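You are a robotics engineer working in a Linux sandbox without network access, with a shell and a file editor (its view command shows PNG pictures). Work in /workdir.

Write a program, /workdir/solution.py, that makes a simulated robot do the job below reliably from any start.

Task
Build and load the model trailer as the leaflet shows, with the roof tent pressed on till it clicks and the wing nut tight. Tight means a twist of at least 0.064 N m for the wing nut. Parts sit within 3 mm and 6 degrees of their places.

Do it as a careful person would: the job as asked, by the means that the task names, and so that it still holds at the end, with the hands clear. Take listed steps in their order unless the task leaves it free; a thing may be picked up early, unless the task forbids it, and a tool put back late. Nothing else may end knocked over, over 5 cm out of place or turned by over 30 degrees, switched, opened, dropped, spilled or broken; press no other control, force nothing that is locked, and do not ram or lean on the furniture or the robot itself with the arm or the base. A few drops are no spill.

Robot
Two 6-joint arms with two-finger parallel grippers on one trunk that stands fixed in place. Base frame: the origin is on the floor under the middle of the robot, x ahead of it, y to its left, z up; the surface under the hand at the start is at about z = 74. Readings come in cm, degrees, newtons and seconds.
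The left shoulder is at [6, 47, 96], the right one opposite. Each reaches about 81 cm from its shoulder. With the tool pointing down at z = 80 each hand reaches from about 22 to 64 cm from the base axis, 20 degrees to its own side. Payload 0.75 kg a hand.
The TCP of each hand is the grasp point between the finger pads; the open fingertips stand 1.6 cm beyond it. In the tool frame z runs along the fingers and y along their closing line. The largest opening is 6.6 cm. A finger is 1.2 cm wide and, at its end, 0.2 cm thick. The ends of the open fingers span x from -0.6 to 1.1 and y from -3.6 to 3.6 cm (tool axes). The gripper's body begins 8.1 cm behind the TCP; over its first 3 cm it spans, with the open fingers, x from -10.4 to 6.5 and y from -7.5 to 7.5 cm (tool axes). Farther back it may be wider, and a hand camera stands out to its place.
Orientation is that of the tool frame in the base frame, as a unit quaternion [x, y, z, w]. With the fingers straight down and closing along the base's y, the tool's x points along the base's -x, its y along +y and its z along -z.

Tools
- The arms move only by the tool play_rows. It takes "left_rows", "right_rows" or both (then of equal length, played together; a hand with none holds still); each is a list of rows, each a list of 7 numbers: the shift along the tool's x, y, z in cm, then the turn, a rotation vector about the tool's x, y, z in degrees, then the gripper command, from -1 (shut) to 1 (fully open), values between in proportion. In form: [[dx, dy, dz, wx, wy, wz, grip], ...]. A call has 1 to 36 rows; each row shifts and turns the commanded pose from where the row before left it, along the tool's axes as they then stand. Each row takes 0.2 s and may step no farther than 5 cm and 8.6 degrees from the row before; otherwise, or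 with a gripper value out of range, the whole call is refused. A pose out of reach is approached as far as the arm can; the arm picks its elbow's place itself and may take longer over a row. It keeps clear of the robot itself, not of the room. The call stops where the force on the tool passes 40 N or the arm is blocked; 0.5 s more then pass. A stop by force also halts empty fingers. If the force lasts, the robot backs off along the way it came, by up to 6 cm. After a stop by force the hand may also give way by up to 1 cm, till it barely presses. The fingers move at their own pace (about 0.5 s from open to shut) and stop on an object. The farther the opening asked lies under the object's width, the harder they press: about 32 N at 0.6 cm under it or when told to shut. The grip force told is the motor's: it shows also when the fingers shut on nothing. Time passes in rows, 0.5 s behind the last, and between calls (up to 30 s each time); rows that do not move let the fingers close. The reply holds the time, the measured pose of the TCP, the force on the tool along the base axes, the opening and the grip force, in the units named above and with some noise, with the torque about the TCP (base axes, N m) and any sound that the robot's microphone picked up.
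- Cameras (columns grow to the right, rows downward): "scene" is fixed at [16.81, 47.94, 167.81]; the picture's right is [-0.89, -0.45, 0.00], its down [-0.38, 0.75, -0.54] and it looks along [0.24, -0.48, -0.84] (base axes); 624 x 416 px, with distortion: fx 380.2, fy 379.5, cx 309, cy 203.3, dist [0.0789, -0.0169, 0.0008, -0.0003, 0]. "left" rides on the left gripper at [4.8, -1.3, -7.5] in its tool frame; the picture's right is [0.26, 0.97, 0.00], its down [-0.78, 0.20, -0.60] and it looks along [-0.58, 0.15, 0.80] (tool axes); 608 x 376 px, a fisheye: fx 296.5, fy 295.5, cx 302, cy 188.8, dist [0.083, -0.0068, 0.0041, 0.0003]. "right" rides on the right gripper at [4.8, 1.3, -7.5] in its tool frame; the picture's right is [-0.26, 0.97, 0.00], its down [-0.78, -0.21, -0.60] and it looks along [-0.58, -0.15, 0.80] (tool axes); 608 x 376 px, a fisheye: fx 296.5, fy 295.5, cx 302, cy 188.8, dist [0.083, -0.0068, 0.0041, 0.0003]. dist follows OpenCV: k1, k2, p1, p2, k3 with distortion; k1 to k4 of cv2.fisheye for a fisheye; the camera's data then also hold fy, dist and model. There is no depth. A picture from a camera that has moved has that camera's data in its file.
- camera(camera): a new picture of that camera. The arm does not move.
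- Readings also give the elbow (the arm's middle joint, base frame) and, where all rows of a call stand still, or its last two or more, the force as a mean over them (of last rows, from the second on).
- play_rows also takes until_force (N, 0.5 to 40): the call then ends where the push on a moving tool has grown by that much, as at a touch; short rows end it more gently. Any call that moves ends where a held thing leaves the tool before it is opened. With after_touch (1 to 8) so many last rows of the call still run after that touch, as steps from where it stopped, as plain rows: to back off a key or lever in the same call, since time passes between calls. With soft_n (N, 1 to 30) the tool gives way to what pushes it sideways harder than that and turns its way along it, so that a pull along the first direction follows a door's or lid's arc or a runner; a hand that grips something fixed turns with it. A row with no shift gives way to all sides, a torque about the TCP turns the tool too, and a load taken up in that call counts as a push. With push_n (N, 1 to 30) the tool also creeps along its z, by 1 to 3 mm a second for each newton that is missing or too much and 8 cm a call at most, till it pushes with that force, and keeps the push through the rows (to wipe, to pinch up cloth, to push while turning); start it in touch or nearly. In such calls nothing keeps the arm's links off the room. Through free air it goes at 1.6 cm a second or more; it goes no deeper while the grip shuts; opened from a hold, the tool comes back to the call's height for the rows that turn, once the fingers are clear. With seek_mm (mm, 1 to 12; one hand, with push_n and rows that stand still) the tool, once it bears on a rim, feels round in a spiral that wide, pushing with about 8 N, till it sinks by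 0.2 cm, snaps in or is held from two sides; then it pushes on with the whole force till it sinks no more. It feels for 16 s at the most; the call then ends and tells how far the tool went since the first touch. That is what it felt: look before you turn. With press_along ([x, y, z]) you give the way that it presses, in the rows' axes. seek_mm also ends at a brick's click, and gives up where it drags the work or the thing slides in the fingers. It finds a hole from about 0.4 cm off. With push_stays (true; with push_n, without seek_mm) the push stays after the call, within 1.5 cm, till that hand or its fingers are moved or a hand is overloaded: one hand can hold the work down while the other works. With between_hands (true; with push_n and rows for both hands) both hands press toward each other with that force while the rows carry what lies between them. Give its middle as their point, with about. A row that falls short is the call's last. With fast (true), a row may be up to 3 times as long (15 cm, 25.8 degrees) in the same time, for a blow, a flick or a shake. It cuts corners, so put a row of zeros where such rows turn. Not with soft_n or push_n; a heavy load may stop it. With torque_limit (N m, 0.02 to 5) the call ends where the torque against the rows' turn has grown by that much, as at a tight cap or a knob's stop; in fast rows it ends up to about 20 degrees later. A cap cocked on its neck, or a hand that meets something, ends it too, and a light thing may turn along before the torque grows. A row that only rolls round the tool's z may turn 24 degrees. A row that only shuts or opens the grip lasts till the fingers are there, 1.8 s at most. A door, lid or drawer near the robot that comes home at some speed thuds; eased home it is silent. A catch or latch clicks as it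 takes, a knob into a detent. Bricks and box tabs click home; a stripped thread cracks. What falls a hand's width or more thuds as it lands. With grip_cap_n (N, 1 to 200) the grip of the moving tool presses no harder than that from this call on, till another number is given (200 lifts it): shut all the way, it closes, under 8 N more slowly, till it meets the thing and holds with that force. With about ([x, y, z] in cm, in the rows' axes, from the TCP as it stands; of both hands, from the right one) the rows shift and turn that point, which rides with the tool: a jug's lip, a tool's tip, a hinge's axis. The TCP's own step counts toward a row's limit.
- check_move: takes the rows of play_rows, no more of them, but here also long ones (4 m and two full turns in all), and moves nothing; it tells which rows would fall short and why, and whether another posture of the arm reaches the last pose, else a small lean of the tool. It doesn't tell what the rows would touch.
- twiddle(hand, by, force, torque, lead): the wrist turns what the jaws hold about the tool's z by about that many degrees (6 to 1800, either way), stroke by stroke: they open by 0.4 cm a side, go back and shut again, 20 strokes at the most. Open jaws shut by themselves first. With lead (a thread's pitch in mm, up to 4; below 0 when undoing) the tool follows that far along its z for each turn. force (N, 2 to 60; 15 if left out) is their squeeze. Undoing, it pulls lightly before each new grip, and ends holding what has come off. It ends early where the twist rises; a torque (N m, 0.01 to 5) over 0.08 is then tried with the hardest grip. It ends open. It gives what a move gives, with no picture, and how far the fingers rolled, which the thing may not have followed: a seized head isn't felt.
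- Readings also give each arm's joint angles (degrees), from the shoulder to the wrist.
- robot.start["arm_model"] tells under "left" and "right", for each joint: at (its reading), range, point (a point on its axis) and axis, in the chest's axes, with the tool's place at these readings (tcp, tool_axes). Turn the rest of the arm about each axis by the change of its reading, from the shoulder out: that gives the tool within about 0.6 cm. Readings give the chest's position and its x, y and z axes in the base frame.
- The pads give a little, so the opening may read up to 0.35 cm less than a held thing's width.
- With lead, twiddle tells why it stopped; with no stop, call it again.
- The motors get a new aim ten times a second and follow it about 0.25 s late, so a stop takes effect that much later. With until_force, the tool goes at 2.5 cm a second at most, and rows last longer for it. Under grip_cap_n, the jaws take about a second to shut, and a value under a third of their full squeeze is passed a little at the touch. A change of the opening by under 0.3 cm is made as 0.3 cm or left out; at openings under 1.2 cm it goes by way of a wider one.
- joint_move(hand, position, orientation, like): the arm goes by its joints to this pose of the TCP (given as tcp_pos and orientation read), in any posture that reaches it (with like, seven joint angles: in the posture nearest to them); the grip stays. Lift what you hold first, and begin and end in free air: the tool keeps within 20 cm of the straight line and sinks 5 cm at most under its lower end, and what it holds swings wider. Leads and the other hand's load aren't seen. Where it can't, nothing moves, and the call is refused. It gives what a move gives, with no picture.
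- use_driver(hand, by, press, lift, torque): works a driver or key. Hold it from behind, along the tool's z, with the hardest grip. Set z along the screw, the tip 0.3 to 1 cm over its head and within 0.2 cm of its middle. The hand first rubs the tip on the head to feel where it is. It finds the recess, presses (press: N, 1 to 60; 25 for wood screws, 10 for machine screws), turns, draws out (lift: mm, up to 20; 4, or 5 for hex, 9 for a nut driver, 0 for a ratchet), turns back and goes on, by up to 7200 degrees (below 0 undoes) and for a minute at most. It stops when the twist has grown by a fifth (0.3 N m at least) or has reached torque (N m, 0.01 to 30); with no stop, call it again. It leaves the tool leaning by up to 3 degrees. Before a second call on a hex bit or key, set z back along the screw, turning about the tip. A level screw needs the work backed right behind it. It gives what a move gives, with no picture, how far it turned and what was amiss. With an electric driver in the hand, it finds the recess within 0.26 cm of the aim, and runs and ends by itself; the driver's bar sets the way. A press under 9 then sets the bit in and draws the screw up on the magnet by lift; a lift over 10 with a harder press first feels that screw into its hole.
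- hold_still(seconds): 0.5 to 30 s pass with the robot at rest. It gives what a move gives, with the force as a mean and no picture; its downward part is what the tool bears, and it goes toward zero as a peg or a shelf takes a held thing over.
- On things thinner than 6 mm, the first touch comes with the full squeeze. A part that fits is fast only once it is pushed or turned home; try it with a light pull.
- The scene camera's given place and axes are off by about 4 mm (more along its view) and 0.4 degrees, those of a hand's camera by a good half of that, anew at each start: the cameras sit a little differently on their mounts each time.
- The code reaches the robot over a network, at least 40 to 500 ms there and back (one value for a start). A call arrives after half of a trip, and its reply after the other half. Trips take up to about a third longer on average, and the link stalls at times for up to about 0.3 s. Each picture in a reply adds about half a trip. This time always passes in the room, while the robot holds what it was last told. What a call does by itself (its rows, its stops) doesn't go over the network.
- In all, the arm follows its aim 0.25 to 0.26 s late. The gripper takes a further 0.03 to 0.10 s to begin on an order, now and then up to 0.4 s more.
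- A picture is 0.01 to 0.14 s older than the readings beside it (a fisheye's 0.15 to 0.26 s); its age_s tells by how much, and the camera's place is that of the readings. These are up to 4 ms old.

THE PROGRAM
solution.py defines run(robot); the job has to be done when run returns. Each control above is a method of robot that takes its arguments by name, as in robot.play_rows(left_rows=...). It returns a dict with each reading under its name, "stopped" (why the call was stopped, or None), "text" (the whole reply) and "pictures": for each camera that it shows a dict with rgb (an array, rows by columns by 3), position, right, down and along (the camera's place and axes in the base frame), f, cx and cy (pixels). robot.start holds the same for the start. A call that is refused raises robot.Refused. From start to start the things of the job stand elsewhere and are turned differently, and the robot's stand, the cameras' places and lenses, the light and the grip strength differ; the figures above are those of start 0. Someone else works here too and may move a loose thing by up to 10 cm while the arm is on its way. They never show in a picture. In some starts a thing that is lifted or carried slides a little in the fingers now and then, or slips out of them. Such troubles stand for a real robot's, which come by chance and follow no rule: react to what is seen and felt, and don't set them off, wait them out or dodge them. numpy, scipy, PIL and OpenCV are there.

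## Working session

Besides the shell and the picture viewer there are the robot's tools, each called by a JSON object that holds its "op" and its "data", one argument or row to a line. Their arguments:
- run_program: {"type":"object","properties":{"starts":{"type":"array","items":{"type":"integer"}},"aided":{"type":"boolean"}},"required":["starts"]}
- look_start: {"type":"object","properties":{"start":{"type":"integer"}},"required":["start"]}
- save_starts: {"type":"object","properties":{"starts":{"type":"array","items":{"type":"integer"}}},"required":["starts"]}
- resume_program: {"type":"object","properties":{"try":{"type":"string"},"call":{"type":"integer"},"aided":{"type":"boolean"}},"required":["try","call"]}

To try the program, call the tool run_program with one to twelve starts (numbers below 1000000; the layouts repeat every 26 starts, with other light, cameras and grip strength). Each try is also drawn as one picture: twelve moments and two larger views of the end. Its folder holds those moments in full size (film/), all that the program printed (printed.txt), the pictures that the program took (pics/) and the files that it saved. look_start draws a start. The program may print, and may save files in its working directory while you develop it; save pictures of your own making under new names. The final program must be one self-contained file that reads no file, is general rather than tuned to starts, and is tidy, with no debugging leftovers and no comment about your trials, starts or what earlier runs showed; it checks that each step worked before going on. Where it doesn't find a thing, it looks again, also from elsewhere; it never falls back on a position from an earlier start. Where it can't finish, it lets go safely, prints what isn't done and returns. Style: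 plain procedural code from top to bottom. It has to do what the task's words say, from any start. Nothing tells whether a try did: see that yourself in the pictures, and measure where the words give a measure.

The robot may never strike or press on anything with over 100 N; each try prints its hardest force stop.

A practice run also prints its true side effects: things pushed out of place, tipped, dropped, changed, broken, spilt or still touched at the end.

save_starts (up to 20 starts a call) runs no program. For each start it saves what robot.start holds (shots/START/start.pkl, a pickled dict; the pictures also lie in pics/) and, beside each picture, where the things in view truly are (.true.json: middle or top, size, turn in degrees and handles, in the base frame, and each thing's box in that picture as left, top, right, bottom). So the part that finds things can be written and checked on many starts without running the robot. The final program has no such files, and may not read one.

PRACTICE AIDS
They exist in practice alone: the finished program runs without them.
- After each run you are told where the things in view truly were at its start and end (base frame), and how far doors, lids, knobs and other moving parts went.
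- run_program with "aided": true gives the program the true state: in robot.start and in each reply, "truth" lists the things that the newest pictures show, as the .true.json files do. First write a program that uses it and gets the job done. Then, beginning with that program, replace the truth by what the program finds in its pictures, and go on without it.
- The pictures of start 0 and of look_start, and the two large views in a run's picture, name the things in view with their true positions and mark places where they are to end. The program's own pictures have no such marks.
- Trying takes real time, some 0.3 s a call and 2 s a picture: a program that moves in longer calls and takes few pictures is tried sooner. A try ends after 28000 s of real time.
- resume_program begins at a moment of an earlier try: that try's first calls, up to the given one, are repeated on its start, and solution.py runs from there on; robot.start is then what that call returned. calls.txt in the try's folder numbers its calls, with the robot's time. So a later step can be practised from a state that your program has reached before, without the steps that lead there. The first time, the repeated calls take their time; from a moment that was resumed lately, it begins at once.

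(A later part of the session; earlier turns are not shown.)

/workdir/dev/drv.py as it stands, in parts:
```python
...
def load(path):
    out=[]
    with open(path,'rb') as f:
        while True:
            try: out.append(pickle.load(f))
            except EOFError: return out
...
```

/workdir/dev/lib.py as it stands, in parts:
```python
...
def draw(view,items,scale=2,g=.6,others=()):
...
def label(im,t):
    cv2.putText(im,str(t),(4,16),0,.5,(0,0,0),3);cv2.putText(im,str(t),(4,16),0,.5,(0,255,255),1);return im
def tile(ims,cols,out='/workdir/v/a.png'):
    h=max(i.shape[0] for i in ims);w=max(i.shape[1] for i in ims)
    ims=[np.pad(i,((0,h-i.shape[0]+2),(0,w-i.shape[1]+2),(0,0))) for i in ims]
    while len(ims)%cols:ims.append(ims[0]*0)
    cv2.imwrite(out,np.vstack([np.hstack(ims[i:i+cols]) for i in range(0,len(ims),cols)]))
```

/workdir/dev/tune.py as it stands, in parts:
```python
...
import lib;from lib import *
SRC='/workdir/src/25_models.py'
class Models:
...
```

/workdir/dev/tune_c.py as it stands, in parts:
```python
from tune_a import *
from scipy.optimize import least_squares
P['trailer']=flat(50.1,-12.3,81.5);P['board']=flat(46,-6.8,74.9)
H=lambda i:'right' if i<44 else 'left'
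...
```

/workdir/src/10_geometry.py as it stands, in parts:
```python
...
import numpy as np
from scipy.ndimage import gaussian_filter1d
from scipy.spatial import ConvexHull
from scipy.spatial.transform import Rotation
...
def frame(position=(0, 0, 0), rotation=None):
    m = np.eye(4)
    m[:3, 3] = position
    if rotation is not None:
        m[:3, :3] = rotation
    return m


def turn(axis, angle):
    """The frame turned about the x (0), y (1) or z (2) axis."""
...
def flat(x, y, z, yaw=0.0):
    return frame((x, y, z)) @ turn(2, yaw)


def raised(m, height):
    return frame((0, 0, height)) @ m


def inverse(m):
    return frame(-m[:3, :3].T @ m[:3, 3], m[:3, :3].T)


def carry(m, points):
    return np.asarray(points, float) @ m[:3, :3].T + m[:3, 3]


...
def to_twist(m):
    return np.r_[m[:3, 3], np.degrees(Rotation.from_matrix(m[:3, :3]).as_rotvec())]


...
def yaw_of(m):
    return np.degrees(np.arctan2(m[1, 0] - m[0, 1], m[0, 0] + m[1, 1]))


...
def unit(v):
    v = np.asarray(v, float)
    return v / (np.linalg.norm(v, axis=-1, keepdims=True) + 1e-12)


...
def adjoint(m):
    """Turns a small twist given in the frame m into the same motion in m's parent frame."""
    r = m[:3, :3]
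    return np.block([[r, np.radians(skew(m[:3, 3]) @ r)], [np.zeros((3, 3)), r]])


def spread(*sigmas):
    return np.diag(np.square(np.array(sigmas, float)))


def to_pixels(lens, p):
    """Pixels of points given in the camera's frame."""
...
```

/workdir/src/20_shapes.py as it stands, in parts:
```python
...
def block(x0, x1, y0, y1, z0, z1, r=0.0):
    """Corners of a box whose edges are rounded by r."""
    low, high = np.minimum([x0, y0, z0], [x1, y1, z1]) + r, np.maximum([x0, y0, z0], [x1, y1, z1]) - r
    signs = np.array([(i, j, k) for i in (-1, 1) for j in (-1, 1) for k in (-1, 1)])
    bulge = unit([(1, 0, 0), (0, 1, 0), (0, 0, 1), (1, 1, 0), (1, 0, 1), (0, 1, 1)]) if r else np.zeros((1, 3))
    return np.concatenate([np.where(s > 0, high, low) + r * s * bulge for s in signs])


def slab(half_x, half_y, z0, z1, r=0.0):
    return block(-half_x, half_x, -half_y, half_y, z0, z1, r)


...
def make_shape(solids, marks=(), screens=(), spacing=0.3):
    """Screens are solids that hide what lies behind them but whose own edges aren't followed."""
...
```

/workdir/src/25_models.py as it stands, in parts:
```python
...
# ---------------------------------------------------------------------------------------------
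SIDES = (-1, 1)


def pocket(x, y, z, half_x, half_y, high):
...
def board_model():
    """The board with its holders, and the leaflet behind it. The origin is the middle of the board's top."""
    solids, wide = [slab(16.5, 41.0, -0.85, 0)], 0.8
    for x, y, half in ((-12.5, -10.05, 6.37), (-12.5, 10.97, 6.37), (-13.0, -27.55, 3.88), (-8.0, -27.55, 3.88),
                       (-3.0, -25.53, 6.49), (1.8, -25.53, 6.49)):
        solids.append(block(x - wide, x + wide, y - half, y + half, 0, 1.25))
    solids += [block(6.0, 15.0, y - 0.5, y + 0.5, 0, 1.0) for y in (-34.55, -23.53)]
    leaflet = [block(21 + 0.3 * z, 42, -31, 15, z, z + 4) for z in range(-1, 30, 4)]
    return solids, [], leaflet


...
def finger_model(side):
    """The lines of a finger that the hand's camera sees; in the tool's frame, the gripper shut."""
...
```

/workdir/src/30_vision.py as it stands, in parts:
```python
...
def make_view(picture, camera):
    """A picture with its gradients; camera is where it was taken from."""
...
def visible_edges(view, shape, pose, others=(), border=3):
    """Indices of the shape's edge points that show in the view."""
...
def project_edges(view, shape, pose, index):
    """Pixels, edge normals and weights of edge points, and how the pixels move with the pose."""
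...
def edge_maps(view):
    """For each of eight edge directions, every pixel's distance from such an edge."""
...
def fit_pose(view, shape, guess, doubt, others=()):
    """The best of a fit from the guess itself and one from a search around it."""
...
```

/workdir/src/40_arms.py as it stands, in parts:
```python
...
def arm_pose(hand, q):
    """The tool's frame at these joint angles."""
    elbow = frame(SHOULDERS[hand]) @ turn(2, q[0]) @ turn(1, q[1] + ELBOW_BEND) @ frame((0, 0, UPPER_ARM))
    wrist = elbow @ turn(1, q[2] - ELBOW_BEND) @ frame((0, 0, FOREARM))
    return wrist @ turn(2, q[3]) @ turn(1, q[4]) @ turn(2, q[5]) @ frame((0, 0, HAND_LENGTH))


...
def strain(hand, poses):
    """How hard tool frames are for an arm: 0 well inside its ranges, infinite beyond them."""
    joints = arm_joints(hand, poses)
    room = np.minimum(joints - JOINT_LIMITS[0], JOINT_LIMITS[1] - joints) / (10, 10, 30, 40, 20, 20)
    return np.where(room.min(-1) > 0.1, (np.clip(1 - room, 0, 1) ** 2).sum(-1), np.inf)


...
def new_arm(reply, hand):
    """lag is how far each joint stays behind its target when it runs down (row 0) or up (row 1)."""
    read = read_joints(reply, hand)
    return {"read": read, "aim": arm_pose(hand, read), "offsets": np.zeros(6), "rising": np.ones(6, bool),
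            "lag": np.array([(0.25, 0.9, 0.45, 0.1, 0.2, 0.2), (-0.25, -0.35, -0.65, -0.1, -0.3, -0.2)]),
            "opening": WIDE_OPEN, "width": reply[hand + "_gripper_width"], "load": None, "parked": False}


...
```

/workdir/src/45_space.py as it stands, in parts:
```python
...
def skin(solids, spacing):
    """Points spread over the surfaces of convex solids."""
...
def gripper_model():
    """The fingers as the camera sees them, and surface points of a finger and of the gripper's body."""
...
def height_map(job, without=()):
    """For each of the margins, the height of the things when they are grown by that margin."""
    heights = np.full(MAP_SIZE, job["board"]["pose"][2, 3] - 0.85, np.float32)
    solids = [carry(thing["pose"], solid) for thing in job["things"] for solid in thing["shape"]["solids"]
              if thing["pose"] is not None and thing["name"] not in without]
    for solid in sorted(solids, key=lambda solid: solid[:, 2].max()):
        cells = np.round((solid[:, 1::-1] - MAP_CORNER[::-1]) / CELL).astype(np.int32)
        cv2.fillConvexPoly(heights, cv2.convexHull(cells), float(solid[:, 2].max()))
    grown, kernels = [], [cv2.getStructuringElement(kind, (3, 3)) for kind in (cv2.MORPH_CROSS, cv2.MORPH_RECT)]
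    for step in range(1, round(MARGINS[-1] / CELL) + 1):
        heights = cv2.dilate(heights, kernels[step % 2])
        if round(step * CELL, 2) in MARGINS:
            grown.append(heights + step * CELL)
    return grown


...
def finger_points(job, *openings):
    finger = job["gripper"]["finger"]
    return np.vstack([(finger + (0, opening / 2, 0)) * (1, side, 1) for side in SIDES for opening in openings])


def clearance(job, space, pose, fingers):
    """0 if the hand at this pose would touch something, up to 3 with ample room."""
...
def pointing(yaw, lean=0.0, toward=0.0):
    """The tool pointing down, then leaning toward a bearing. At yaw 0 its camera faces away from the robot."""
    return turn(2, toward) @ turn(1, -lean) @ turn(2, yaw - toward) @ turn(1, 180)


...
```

View /workdir/v/a.png

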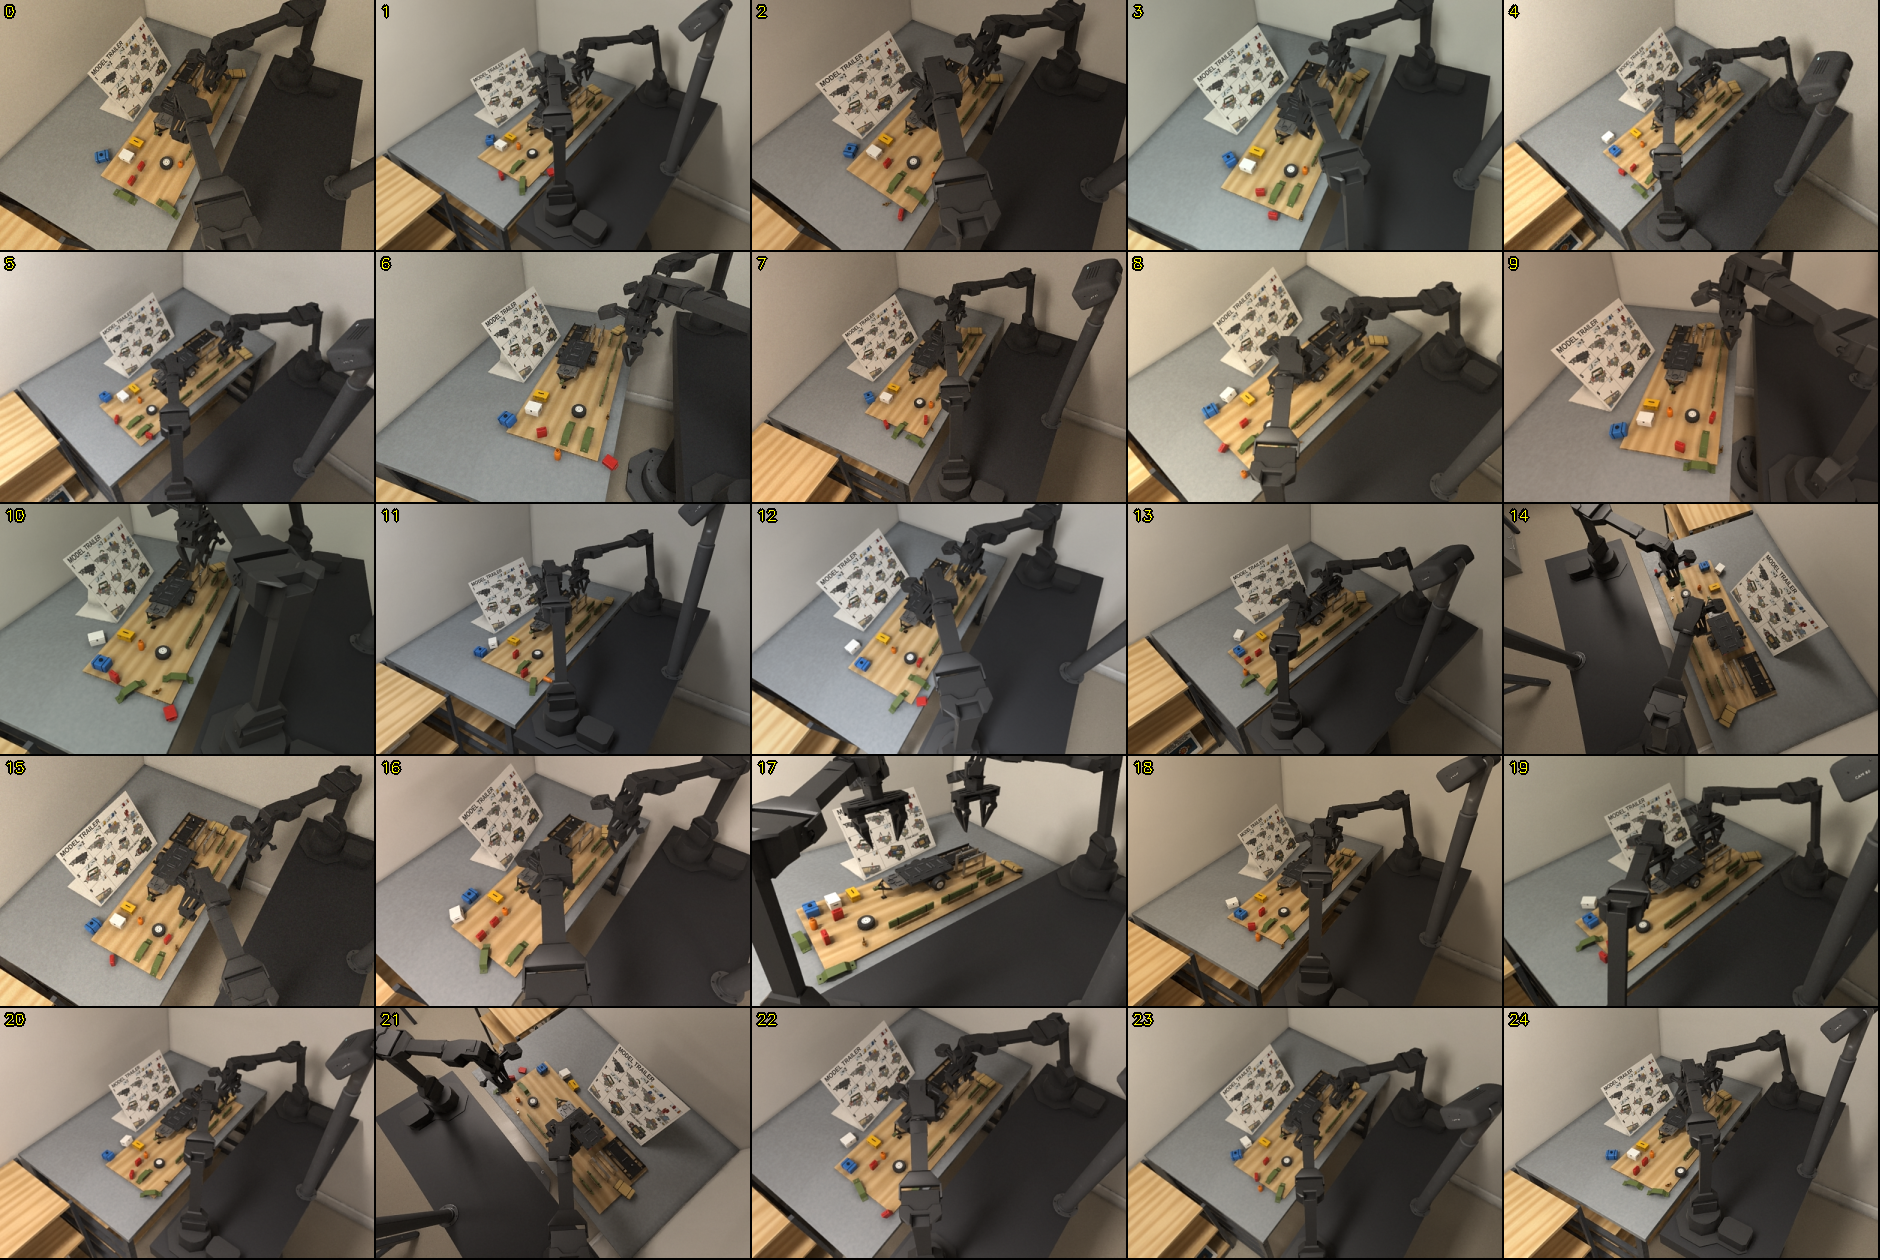

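```bash
cd /workdir; cat > src/50_sight.py <<'E'
# ---------------------------------------------------------------------------------------------
# Looking: pictures from the hands, and the errors of the cameras and joints.
# ---------------------------------------------------------------------------------------------


def camera_frame(picture):
    axes = np.array([picture["right"], picture["down"], picture["along"]]).T
    return frame(picture["position"], Rotation.from_matrix(axes).as_matrix())


def seen_from(pose, origin, doubt):
    """A doubt given in the frame origin, as a doubt in the frame pose."""
    m = adjoint(inverse(pose) @ origin)
    return m @ doubt @ m.T


def measure_mount(job, hand, picture):
    """Where the camera truly sits on the tool, from how the open fingers show in its picture."""
    arm = job["arms"][hand]
    told = inverse(arm_pose(hand, arm["read"])) @ camera_frame(picture)
    marks = [(line + (0, side * arm["width"] / 2, 0), normal) for side in SIDES for line, normal in finger_model(side)[1]]
    screens = [block(0, 0.1, 0, 0.1, -30, -29)]
    doubt = seen_from(np.eye(4), told, spread(0.17, 0.17, 0.3, 0.17, 0.17, 0.17))
    fit = fit_pose(make_view(picture, told), make_shape([], marks, screens, 0.1), np.eye(4), doubt)
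    return inverse(fit["pose"]) @ told if fit["match"] > 0.5 else told


def aim_view(job, view):
    """Sets a hand view's camera and fingers by the present calibration."""
    arm = job["arms"][view["by"]]
    view["tool"] = arm_pose(view["by"], view["read"] + arm["offsets"])
    view["camera"] = view["tool"] @ arm["mount"]
    view["hand"] = [(job["gripper"]["fingers"][side], view["tool"] @ frame((0, side * view["width"] / 2, 0)), 0.1)
                    for side in SIDES]
    return view


def take_view(job, hand):
    arm = job["arms"][hand]
    picture = job["robot"].camera(camera=hand)["pictures"][hand]
    return aim_view(job, {**make_view(picture, None), "by": hand, "read": arm["read"], "width": arm["width"]})


def look_pose(job, hand, point, distance, yaw, lean=0.0, toward=0.0, lowest=0.0):
    """An easy pose near the wished one from which the point shows just above the fingertips, or None."""
    mount = job["arms"][hand]["mount"]
    ahead = mount[:3, 3] + unit((-0.28, -0.06 * mount[1, 3], 1)) * distance
    wish = pointing(yaw, lean, toward)
    turns = np.array([pointing(yaw + more, tilt, bearing) for more in (0, -30, 30, -60, 60)
                      for tilt in range(0, 56, 5) for bearing in range(0, 360, 30)])
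    poses = frame(point) @ turns @ frame(-ahead)
    change = np.arccos(np.clip((np.einsum("nij,ij->n", turns, wish) - 2) / 2, -1, 1))
    costs = np.where(poses[:, 2, 3] > lowest, strain(hand, poses) + 2 * change, np.inf)
    space, fingers = height_map(job), finger_points(job, WIDE_OPEN)
    for k in np.argsort(costs)[:60]:
        if costs[k] < np.inf and clearance(job, space, raised(poses[k], -2), fingers) == 3:
            return poses[k]
    return None


def find_board(picture, height):
    """The board's rough pose, from where the scene picture shows wood with plain table round it."""
    cell, corner = 0.5, np.array([0, -80])
    x, y = np.meshgrid(corner[0] + cell * np.arange(220), corner[1] + cell * np.arange(320), indexing="ij")
    local = carry(inverse(camera_frame(picture)), np.stack([x, y, np.full(x.shape, height)], -1))
    ground = cv2.remap(picture["rgb"], to_pixels(picture, local).astype(np.float32), None, cv2.INTER_LINEAR) + 4.0
    warmth, light = np.log(ground[..., 0] / ground[..., 2]), ground.max(2)
    lit = light > 0.45 * np.percentile(light, 95)
    table, wood = np.percentile(warmth[lit], (20, 95))
    evidence = (np.clip((2 * warmth - table - wood) / (0.5 * (wood - table)), -1, 1) * lit).astype(np.float32)
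    best = (-np.inf, None)
    u, v = np.meshgrid(*[cell * np.arange(-100, 101)] * 2, indexing="ij")
    for yaw in np.arange(-40, 40.1, 2):
        c, s = np.cos(np.radians(yaw)), np.sin(np.radians(yaw))
        beyond = np.maximum(np.abs(c * u + s * v) - BOARD_HALF[0], np.abs(c * v - s * u) - BOARD_HALF[1])
        pattern = np.select([beyond < -3, beyond < 0, beyond < 3], [0.3, 1, -1], 0).astype(np.float32)
        scores = cv2.filter2D(evidence, -1, pattern, borderType=cv2.BORDER_CONSTANT)
        at = np.unravel_index(scores.argmax(), scores.shape)
        if scores[at] > best[0]:
            best = (scores[at], flat(x[at], y[at], height, yaw))
    return best[1]


def calibrate(job, sightings):
    """Finds the joint offsets and the poses of the board and trailer that agree best with all sightings."""
    def poses_of(values):
        return {"board": flat(*values[12:16]), "trailer": flat(*values[16:18], values[14] + DECK_HEIGHT, values[18])}

    def misfit(values):
        poses, out = poses_of(values), [values[:12] / np.tile((1, 1, 1, 3, 3, 3), 2), (values[12:] - first[12:]) / 10]
        for view, name, seen, weight in sightings:
            offsets = values[6:12] if view["by"] == "right" else values[:6]
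            camera = arm_pose(view["by"], view["read"] + offsets) @ job["arms"][view["by"]]["mount"]
            miss = weight @ to_twist(inverse(camera @ seen) @ poses[name])
            out.append(miss / (1 + miss @ miss / 40) ** 0.25)
        return np.concatenate([*out, [(values[14] - TABLE_HEIGHT - BOARD_THICK) / 0.3]])

    board, trailer = job["board"]["pose"], job["trailer"]["pose"]
    first = np.r_[(*(job["arms"][hand]["offsets"] for hand in HANDS),
                   board[:3, 3], yaw_of(board), trailer[:2, 3], yaw_of(trailer))]
    values = least_squares(misfit, first, max_nfev=12).x
    job["arms"]["left"]["offsets"], job["arms"]["right"]["offsets"] = values[:6], values[6:12]
    for name, pose in poses_of(values).items():
        job[name]["pose"] = pose


def wrist_doubt(view, pose, shift, angle):
    """The doubt about a thing's pose that comes from the arm which holds the camera."""
    return seen_from(pose, view["tool"] @ frame((0, 0, -HAND_LENGTH / 2)), spread(*[shift] * 3, *[angle] * 3))


def sightings_in(job, view, shift, angle):
    """The board and the trailer as a view shows them, each with the weight that it deserves."""
    out = []
    for name in ("trailer", "board"):
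        thing, pose = job[name], job[name]["pose"]
        doubt = wrist_doubt(view, pose, shift, angle) + spread(shift, shift, 0.05, 0.1, 0.1, angle / 2)
        fit = fit_pose(view, thing["shape"], pose, doubt, blockers(job, view, thing))
        if fit["match"] > 0.5 and fit["count"] > 50:
            noise = np.linalg.inv(fit["info"] / 6 + 1e-4 * np.eye(6)) + wrist_doubt(view, pose, 0.07, 0.12)
            out.append((view, name, inverse(view["camera"]) @ fit["pose"], np.linalg.cholesky(np.linalg.inv(noise)).T))
    return out


def blockers(job, view, *without):
    """The known things that may hide something in a view."""
    return [(thing["shape"], thing["pose"], 0.1) for thing in job["things"]
            if thing["pose"] is not None and not any(thing is other for other in without)]


E
python3 - <<'E'
s=open('/workdir/src/25_models.py').read()
s=s.replace("SIDES = (-1, 1)\n","SIDES = (-1, 1)\nTABLE_HEIGHT, BOARD_THICK, BOARD_HALF, DECK_HEIGHT = 74.0, 0.85, (16.5, 41.0), 6.24\n")
s=s.replace("slab(16.5, 41.0, -0.85, 0)","slab(*BOARD_HALF, -BOARD_THICK, 0)")
open('/workdir/src/25_models.py','w').write(s)
s=open('/workdir/src/10_geometry.py').read()
s=s.replace("from scipy.ndimage import gaussian_filter1d\n","from scipy.optimize import least_squares\n")
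open('/workdir/src/10_geometry.py','w').write(s)
s=open('/workdir/src/45_space.py').read()
s=s.replace('job["board"]["pose"][2, 3] - 0.85','job["board"]["pose"][2, 3] - BOARD_THICK')
open('/workdir/src/45_space.py','w').write(s)
E
cd dev; cat > t4.py <<'E'
from lib import *
import pickle,json,time
for s in range(0,26):
    d=pickle.load(open(f'../shots/{s}/start.pkl','rb'));p=d['pictures']['scene']
    T=sum([json.load(open(f'../shots/{s}/pics/000_{c}.true.json'))['things'] for c in ('scene','left','right')],[])
    rack=[t['centre'] for t in T if t['name']=='roof rack'][0]
    t=time.time();B=find_board(p,74.85)
    job={'arms':{h:new_arm(d,h) for h in HANDS}}
    M=[to_twist(inverse(inverse(arm_pose(h,job['arms'][h]['read']))@camera_frame(d['pictures'][h]))@measure_mount(job,h,d['pictures'][h])) for h in HANDS]
    print(s,B[:2,3]-np.array(rack[:2])+(10.5,-29.05),yaw_of(B).round(1),*M,round(time.time()-t,2))
E
python3 t4.py
```

```text
0 [0.5  0.25] 0.0 [-0.08 -0.05 -0.66  0.01  0.13  0.19] [0.04 0.08 0.24 0.13 0.13 0.06] 2.9
1 [-0.5  -0.25] 0.0 [-0.17  0.18 -0.06 -0.1   0.15  0.32] [ 0.04 -0.09 -0.29  0.23  0.3   0.09] 2.66
2 [-0.5   0.25] 0.0 [-0.08  0.16 -0.12  0.21  0.02 -0.15] [-0.05  0.11  0.21  0.17  0.11  0.01] 2.66
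3 [-0.5   1.25] 0.0 [-0.   -0.04  0.3   0.27  0.25  0.19] [ 0.05  0.15  0.2  -0.08  0.05  0.01] 2.72
4 [-0.5   0.25] 0.0 [-0.05  0.21 -0.14  0.07 -0.11 -0.08] [-0.04 -0.04  0.48  0.14  0.09 -0.06] 2.66
5 [ 0.   -0.75] 0.0 [-0.28 -0.07 -0.29  0.06 -0.25 -0.26] [-0.11  0.05  0.05  0.21 -0.01  0.02] 2.53
6 [0.5  0.25] 2.0 [-0.31  0.19 -0.01  0.15  0.23  0.16] [-0.17  0.05  0.18  0.08  0.29  0.09] 2.53
7 [-1.    0.75] 0.0 [-0.03 -0.04 -0.62  0.25  0.28  0.27] [-0.01  0.07  0.07  0.13  0.14  0.02] 2.54
8 [ 0.5  -0.25] 0.0 [-0.26  0.18 -0.08  0.02  0.01 -0.01] [ 0.06  0.06 -0.2  -0.07  0.12 -0.27] 2.62
9 [0.5  1.25] 0.0 [ 0.11 -0.04 -0.05 -0.04  0.18  0.22] [-0.06  0.26 -0.21 -0.05  0.04 -0.08] 2.58
10 [0.5  0.25] 2.0 [-0.1  -0.04 -0.06 -0.05  0.27  0.13] [ 0.29  0.12 -0.17  0.26  0.32  0.04] 2.54
11 [3.   0.25] 2.0 [-0.04  0.08 -0.16 -0.1   0.14 -0.02] [-0.21 -0.11  0.09  0.11  0.34  0.06] 2.59
12 [1.   0.25] 0.0 [ 0.05  0.07  0.24  0.15  0.26 -0.05] [ 0.02  0.06 -0.05  0.28  0.17  0.25] 2.63
13 [ 0.5  -0.25] 2.0 [ 0.03 -0.08 -0.56  0.05  0.05 -0.14] [-0.13 -0.07 -0.16  0.2   0.07 -0.21] 2.57
14 [ 0.5  -0.25] 0.0 [-0.12 -0.1  -0.15  0.03  0.29  0.01] [-0.11 -0.13  0.37  0.1  -0.03 -0.05] 2.66
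15 [-0.5   1.75] 0.0 [ 0.25  0.29 -0.35  0.13 -0.04  0.04] [ 0.2  -0.05 -0.03  0.15  0.22  0.05] 2.64
16 [ 0.   -0.25] -2.0 [-0.2  -0.02  0.44 -0.06 -0.12 -0.19] [-0.05 -0.18  0.3  -0.06  0.12 -0.04] 2.62
17 [-0.5   0.75] 0.0 [0.17 0.12 0.24 0.15 0.02 0.13] [ 0.32 -0.02  0.11  0.    0.12 -0.06] 2.57
18 [-0.5   0.75] 0.0 [-0.24 -0.01 -0.14  0.35 -0.11 -0.1 ] [ 0.25 -0.16 -0.02  0.25  0.25  0.45] 2.66
19 [-1.5   1.25] -2.0 [ 0.02  0.03 -0.63  0.3   0.02  0.04] [-0.01 -0.07  0.2   0.18  0.08  0.07] 2.66
20 [-0.5   0.25] 0.0 [ 0.06 -0.12  0.31  0.06  0.02 -0.02] [ 0.12  0.15 -0.13 -0.02  0.07 -0.18] 2.44
21 [ 0.5  -0.25] 0.0 [ 0.15  0.1  -0.48  0.1   0.13 -0.12] [-0.28 -0.22 -0.45  0.2  -0.01 -0.11] 2.48
22 [-0.5   0.25] 0.0 [ 0.05  0.04 -0.13  0.14  0.2  -0.  ] [-0.18 -0.11  0.26  0.34  0.02  0.15] 2.54
23 [ 1.5  -0.75] 0.0 [ 0.23 -0.06  0.39  0.31  0.05 -0.09] [ 0.07  0.09 -0.56 -0.2   0.26  0.16] 2.55
24 [ 2.   -0.75] 2.0 [ 0.17 -0.13 -0.29  0.16  0.18  0.1 ] [-0.15  0.   -0.03  0.01  0.25 -0.11] 2.56
25 [ 1.   -0.75] 0.0 [-0.04 -0.18 -0.42  0.15  0.06  0.23] [ 0.03 -0.02  0.13  0.06  0.14 -0.12] 2.53
```

```bash
cd /workdir; cat > src/55_find.py <<'E'
# ---------------------------------------------------------------------------------------------
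# Finding things.
# ---------------------------------------------------------------------------------------------


def rough_poses(view, thing, guesses, radius, keep, others=(), colour=None):
    """Slides each guess over the table, up to radius each way, and gives those that best meet the picture."""
    maps, found = edge_maps(view), []
    limits = (maps.shape[2] - 1, maps.shape[1] - 1)
    for guess in guesses:
        index = visible_edges(view, thing["shape"], guess, others)
        if len(index) < 12:
            continue
        index = index[np.random.default_rng(0).permutation(len(index))[:200]]
        pixels, normals, weights, motion = project_edges(view, thing["shape"], guess, index)
        motion = motion[:, :, :3] @ guess[:2, :3].T
        steps = np.arange(-radius, radius + 1e-6, max(radius / 12, 2.5 / np.abs(motion).max((1, 2)).mean()))
        shifts = np.stack(np.meshgrid(steps, steps), -1).reshape(-1, 2)
        at = np.clip(pixels + (shifts @ motion.reshape(-1, 2).T).reshape(len(shifts), -1, 2) + 0.5, 0, limits).astype(int)
        channel = np.round(np.arctan2(normals[:, 1], normals[:, 0]) * 8 / np.pi).astype(int) % 8
        scores = 1 / (1 + (maps[channel, at[..., 1], at[..., 0]] / 3) ** 2) @ weights / (weights.sum() + 3)
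        if colour is not None:
            inside = (0.7 * at + 0.3 * at.mean(1, keepdims=True)).astype(int)
            scores *= 0.2 + colour[inside[..., 1], inside[..., 0]].mean(1)
        found.append((scores.max(), frame((*shifts[scores.argmax()], 0)) @ guess))
    best = []
    for _, pose in sorted(found, key=lambda entry: -entry[0]):
        if len(best) < keep and all(np.dot(gap(pose, other), (1, 0.07)) > 1 for other in best):
            best.append(pose)
    return best


def find_trailer(job, view, middle, reach):
    """The trailer's best fit within reach of a point on the board, or None."""
    trailer, steps = job["trailer"], np.arange(-reach, reach + 1, 5)
    guesses = [frame((x, y, 0)) @ middle @ turn(2, yaw) for x in steps for y in steps for yaw in (-6, 0, 6)]
    fits = [fit_pose(view, trailer["shape"], pose, wrist_doubt(view, pose, 0.6, 2.5) + spread(1, 1, 0.1, 0.1, 0.1, 3))
            for pose in rough_poses(view, trailer, guesses, 3.5, 3)]
    fits = [fit for fit in fits if fit["match"] > 0.55 and fit["count"] > 100]
    return max(fits, key=lambda fit: fit["match"], default=None)


E
cat > src/90_job.py <<'E'
# ---------------------------------------------------------------------------------------------
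# The job.
# ---------------------------------------------------------------------------------------------
MODELS = {"board": board_model, "trailer": trailer_model, "mudguard": mudguard_model, "tank": tank_model,
          "cooler": cooler_model, "chest": chest_model, "can": can_model, "bottle": bottle_model,
          "side": side_model, "end": end_model, "hoop": hoop_model, "rack": rack_model, "wheel": wheel_model,
          "tent": tent_model, "nut": nut_model}


def new_job(robot):
    job = {"robot": robot, "reply": robot.start, "gripper": gripper_model(), "things": [],
           "arms": {hand: new_arm(robot.start, hand) for hand in HANDS}}
    for kind, model in MODELS.items():
        shape = make_shape(*model(), 0.6 if kind == "board" else 0.3)
        points = None if kind in ("board", "trailer") else skin(shape["solids"], 0.5)
        for number in range(2 if kind in ("mudguard", "can", "side", "end", "hoop") else 1):
            job["things"].append({"name": f"{kind} {number + 1}", "kind": kind, "shape": shape, "skin": points, "pose": None})
    job["board"], job["trailer"] = job["things"][:2]
    for hand in HANDS:
        job["arms"][hand]["mount"] = measure_mount(job, hand, robot.start["pictures"][hand])
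    return job


E
cd dev; cat > t5.py <<'E'
from lib import *
import pickle,json,time,types
ims=[]
for s in range(0,26,2):
    d=pickle.load(open(f'../shots/{s}/start.pkl','rb'));p=d['pictures']['scene']
    t=time.time();job=new_job(types.SimpleNamespace(start=d));t1=time.time()
    B=job['board']['pose']=find_board(p,74.85)
    for h in HANDS:
        a=job['arms'][h];v=aim_view(job,{**make_view(d['pictures'][h],None),'by':h,'read':a['read'],'width':a['width']})
        t2=time.time();f=find_trailer(job,v,B@frame((0,0,DECK_HEIGHT)),5)
        print(s,h,f and (to_twist(inverse(B)@f['pose']),round(f['match'],2),round(f['count'])),round(t1-t,2),round(time.time()-t2,2))
        if s<12: ims.append(label(draw(v,[(job['trailer']['shape'],f['pose'])] if f else [],1),s))
tile(ims,3)
E
python3 t5.py
```

```text
0 left (array([ 2.89, -7.23,  6.12,  1.57, -3.23, -4.72]), np.float64(0.76), 136) 0.91 1.08
0 right (array([ 3.39, -4.67,  6.23,  2.63,  0.64, -0.66]), np.float64(0.76), 420) 0.91 1.19
2 left None 0.75 0.97
2 right (array([ 4.89, -5.08,  5.93, -1.07,  0.79,  3.66]), np.float64(0.76), 401) 0.75 1.2
4 left (array([ 3.58, -7.44,  6.74, -1.88,  0.25,  0.45]), np.float64(0.72), 115) 0.81 1.14
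4 right (array([ 5.21, -5.25,  6.3 , -2.08, -0.6 ,  5.53]), np.float64(0.68), 313) 0.81 1.15
6 left None 0.77 0.85
6 right (array([ 2.2 , -5.2 ,  5.03,  2.75,  2.01, -2.83]), np.float64(0.68), 306) 0.77 1.1
8 left (array([ 3.86, -5.34,  5.81,  0.39, -0.16, -0.68]), np.float64(0.68), 138) 0.7 1.05
8 right (array([ 3.15, -5.33,  5.67,  0.7 ,  0.81, -2.3 ]), np.float64(0.75), 355) 0.7 1.07
10 left (array([ 1.87, -9.31,  7.51, -2.4 , -1.09, -4.61]), np.float64(0.79), 169) 0.69 1.03
10 right (array([ 2.87, -5.03,  5.65,  3.21,  1.26, -4.9 ]), np.float64(0.73), 416) 0.69 1.12
12 left (array([ 4.77, -4.38,  5.47,  0.95,  0.04,  2.52]), np.float64(0.66), 165) 0.69 1.09
12 right (array([ 2.15, -2.94,  5.85,  3.2 ,  1.25,  2.2 ]), np.float64(0.73), 328) 0.69 1.09
14 left (array([ 4.68, -4.52,  5.44,  2.43, -1.2 , -0.75]), np.float64(0.72), 137) 0.74 1.05
14 right (array([ 4.4 , -5.64,  6.32, -2.22, -0.41,  1.87]), np.float64(0.73), 436) 0.74 1.12
16 left None 0.76 0.98
16 right (array([ 5.97, -6.91,  7.01, -2.2 , -1.75,  1.67]), np.float64(0.76), 390) 0.76 1.14
18 left None 0.77 0.94
18 right (array([ 3.91, -6.86,  5.3 ,  0.58,  2.01, -1.56]), np.float64(0.77), 498) 0.77 1.21
20 left (array([ 3.23, -6.77,  4.94,  0.03,  1.81, -2.34]), np.float64(0.69), 190) 0.75 1.07
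20 right (array([ 3.36, -3.96,  5.6 ,  2.94,  1.57, -0.45]), np.float64(0.69), 268) 0.75 1.08
22 left (array([ 5.78, -4.61,  5.42,  0.81,  0.28,  1.39]), np.float64(0.67), 129) 0.75 1.07
22 right (array([ 3.44, -6.91,  5.17, -0.88,  3.87,  1.34]), np.float64(0.76), 393) 0.75 1.21
24 left (array([-0.5 , -7.29,  6.49, -0.16, -1.8 , -7.71]), np.float64(0.74), 184) 0.76 1.08
24 right (array([ 2.68, -2.92,  6.94,  0.35, -2.39,  1.89]), np.float64(0.74), 332) 0.76 1.13
```

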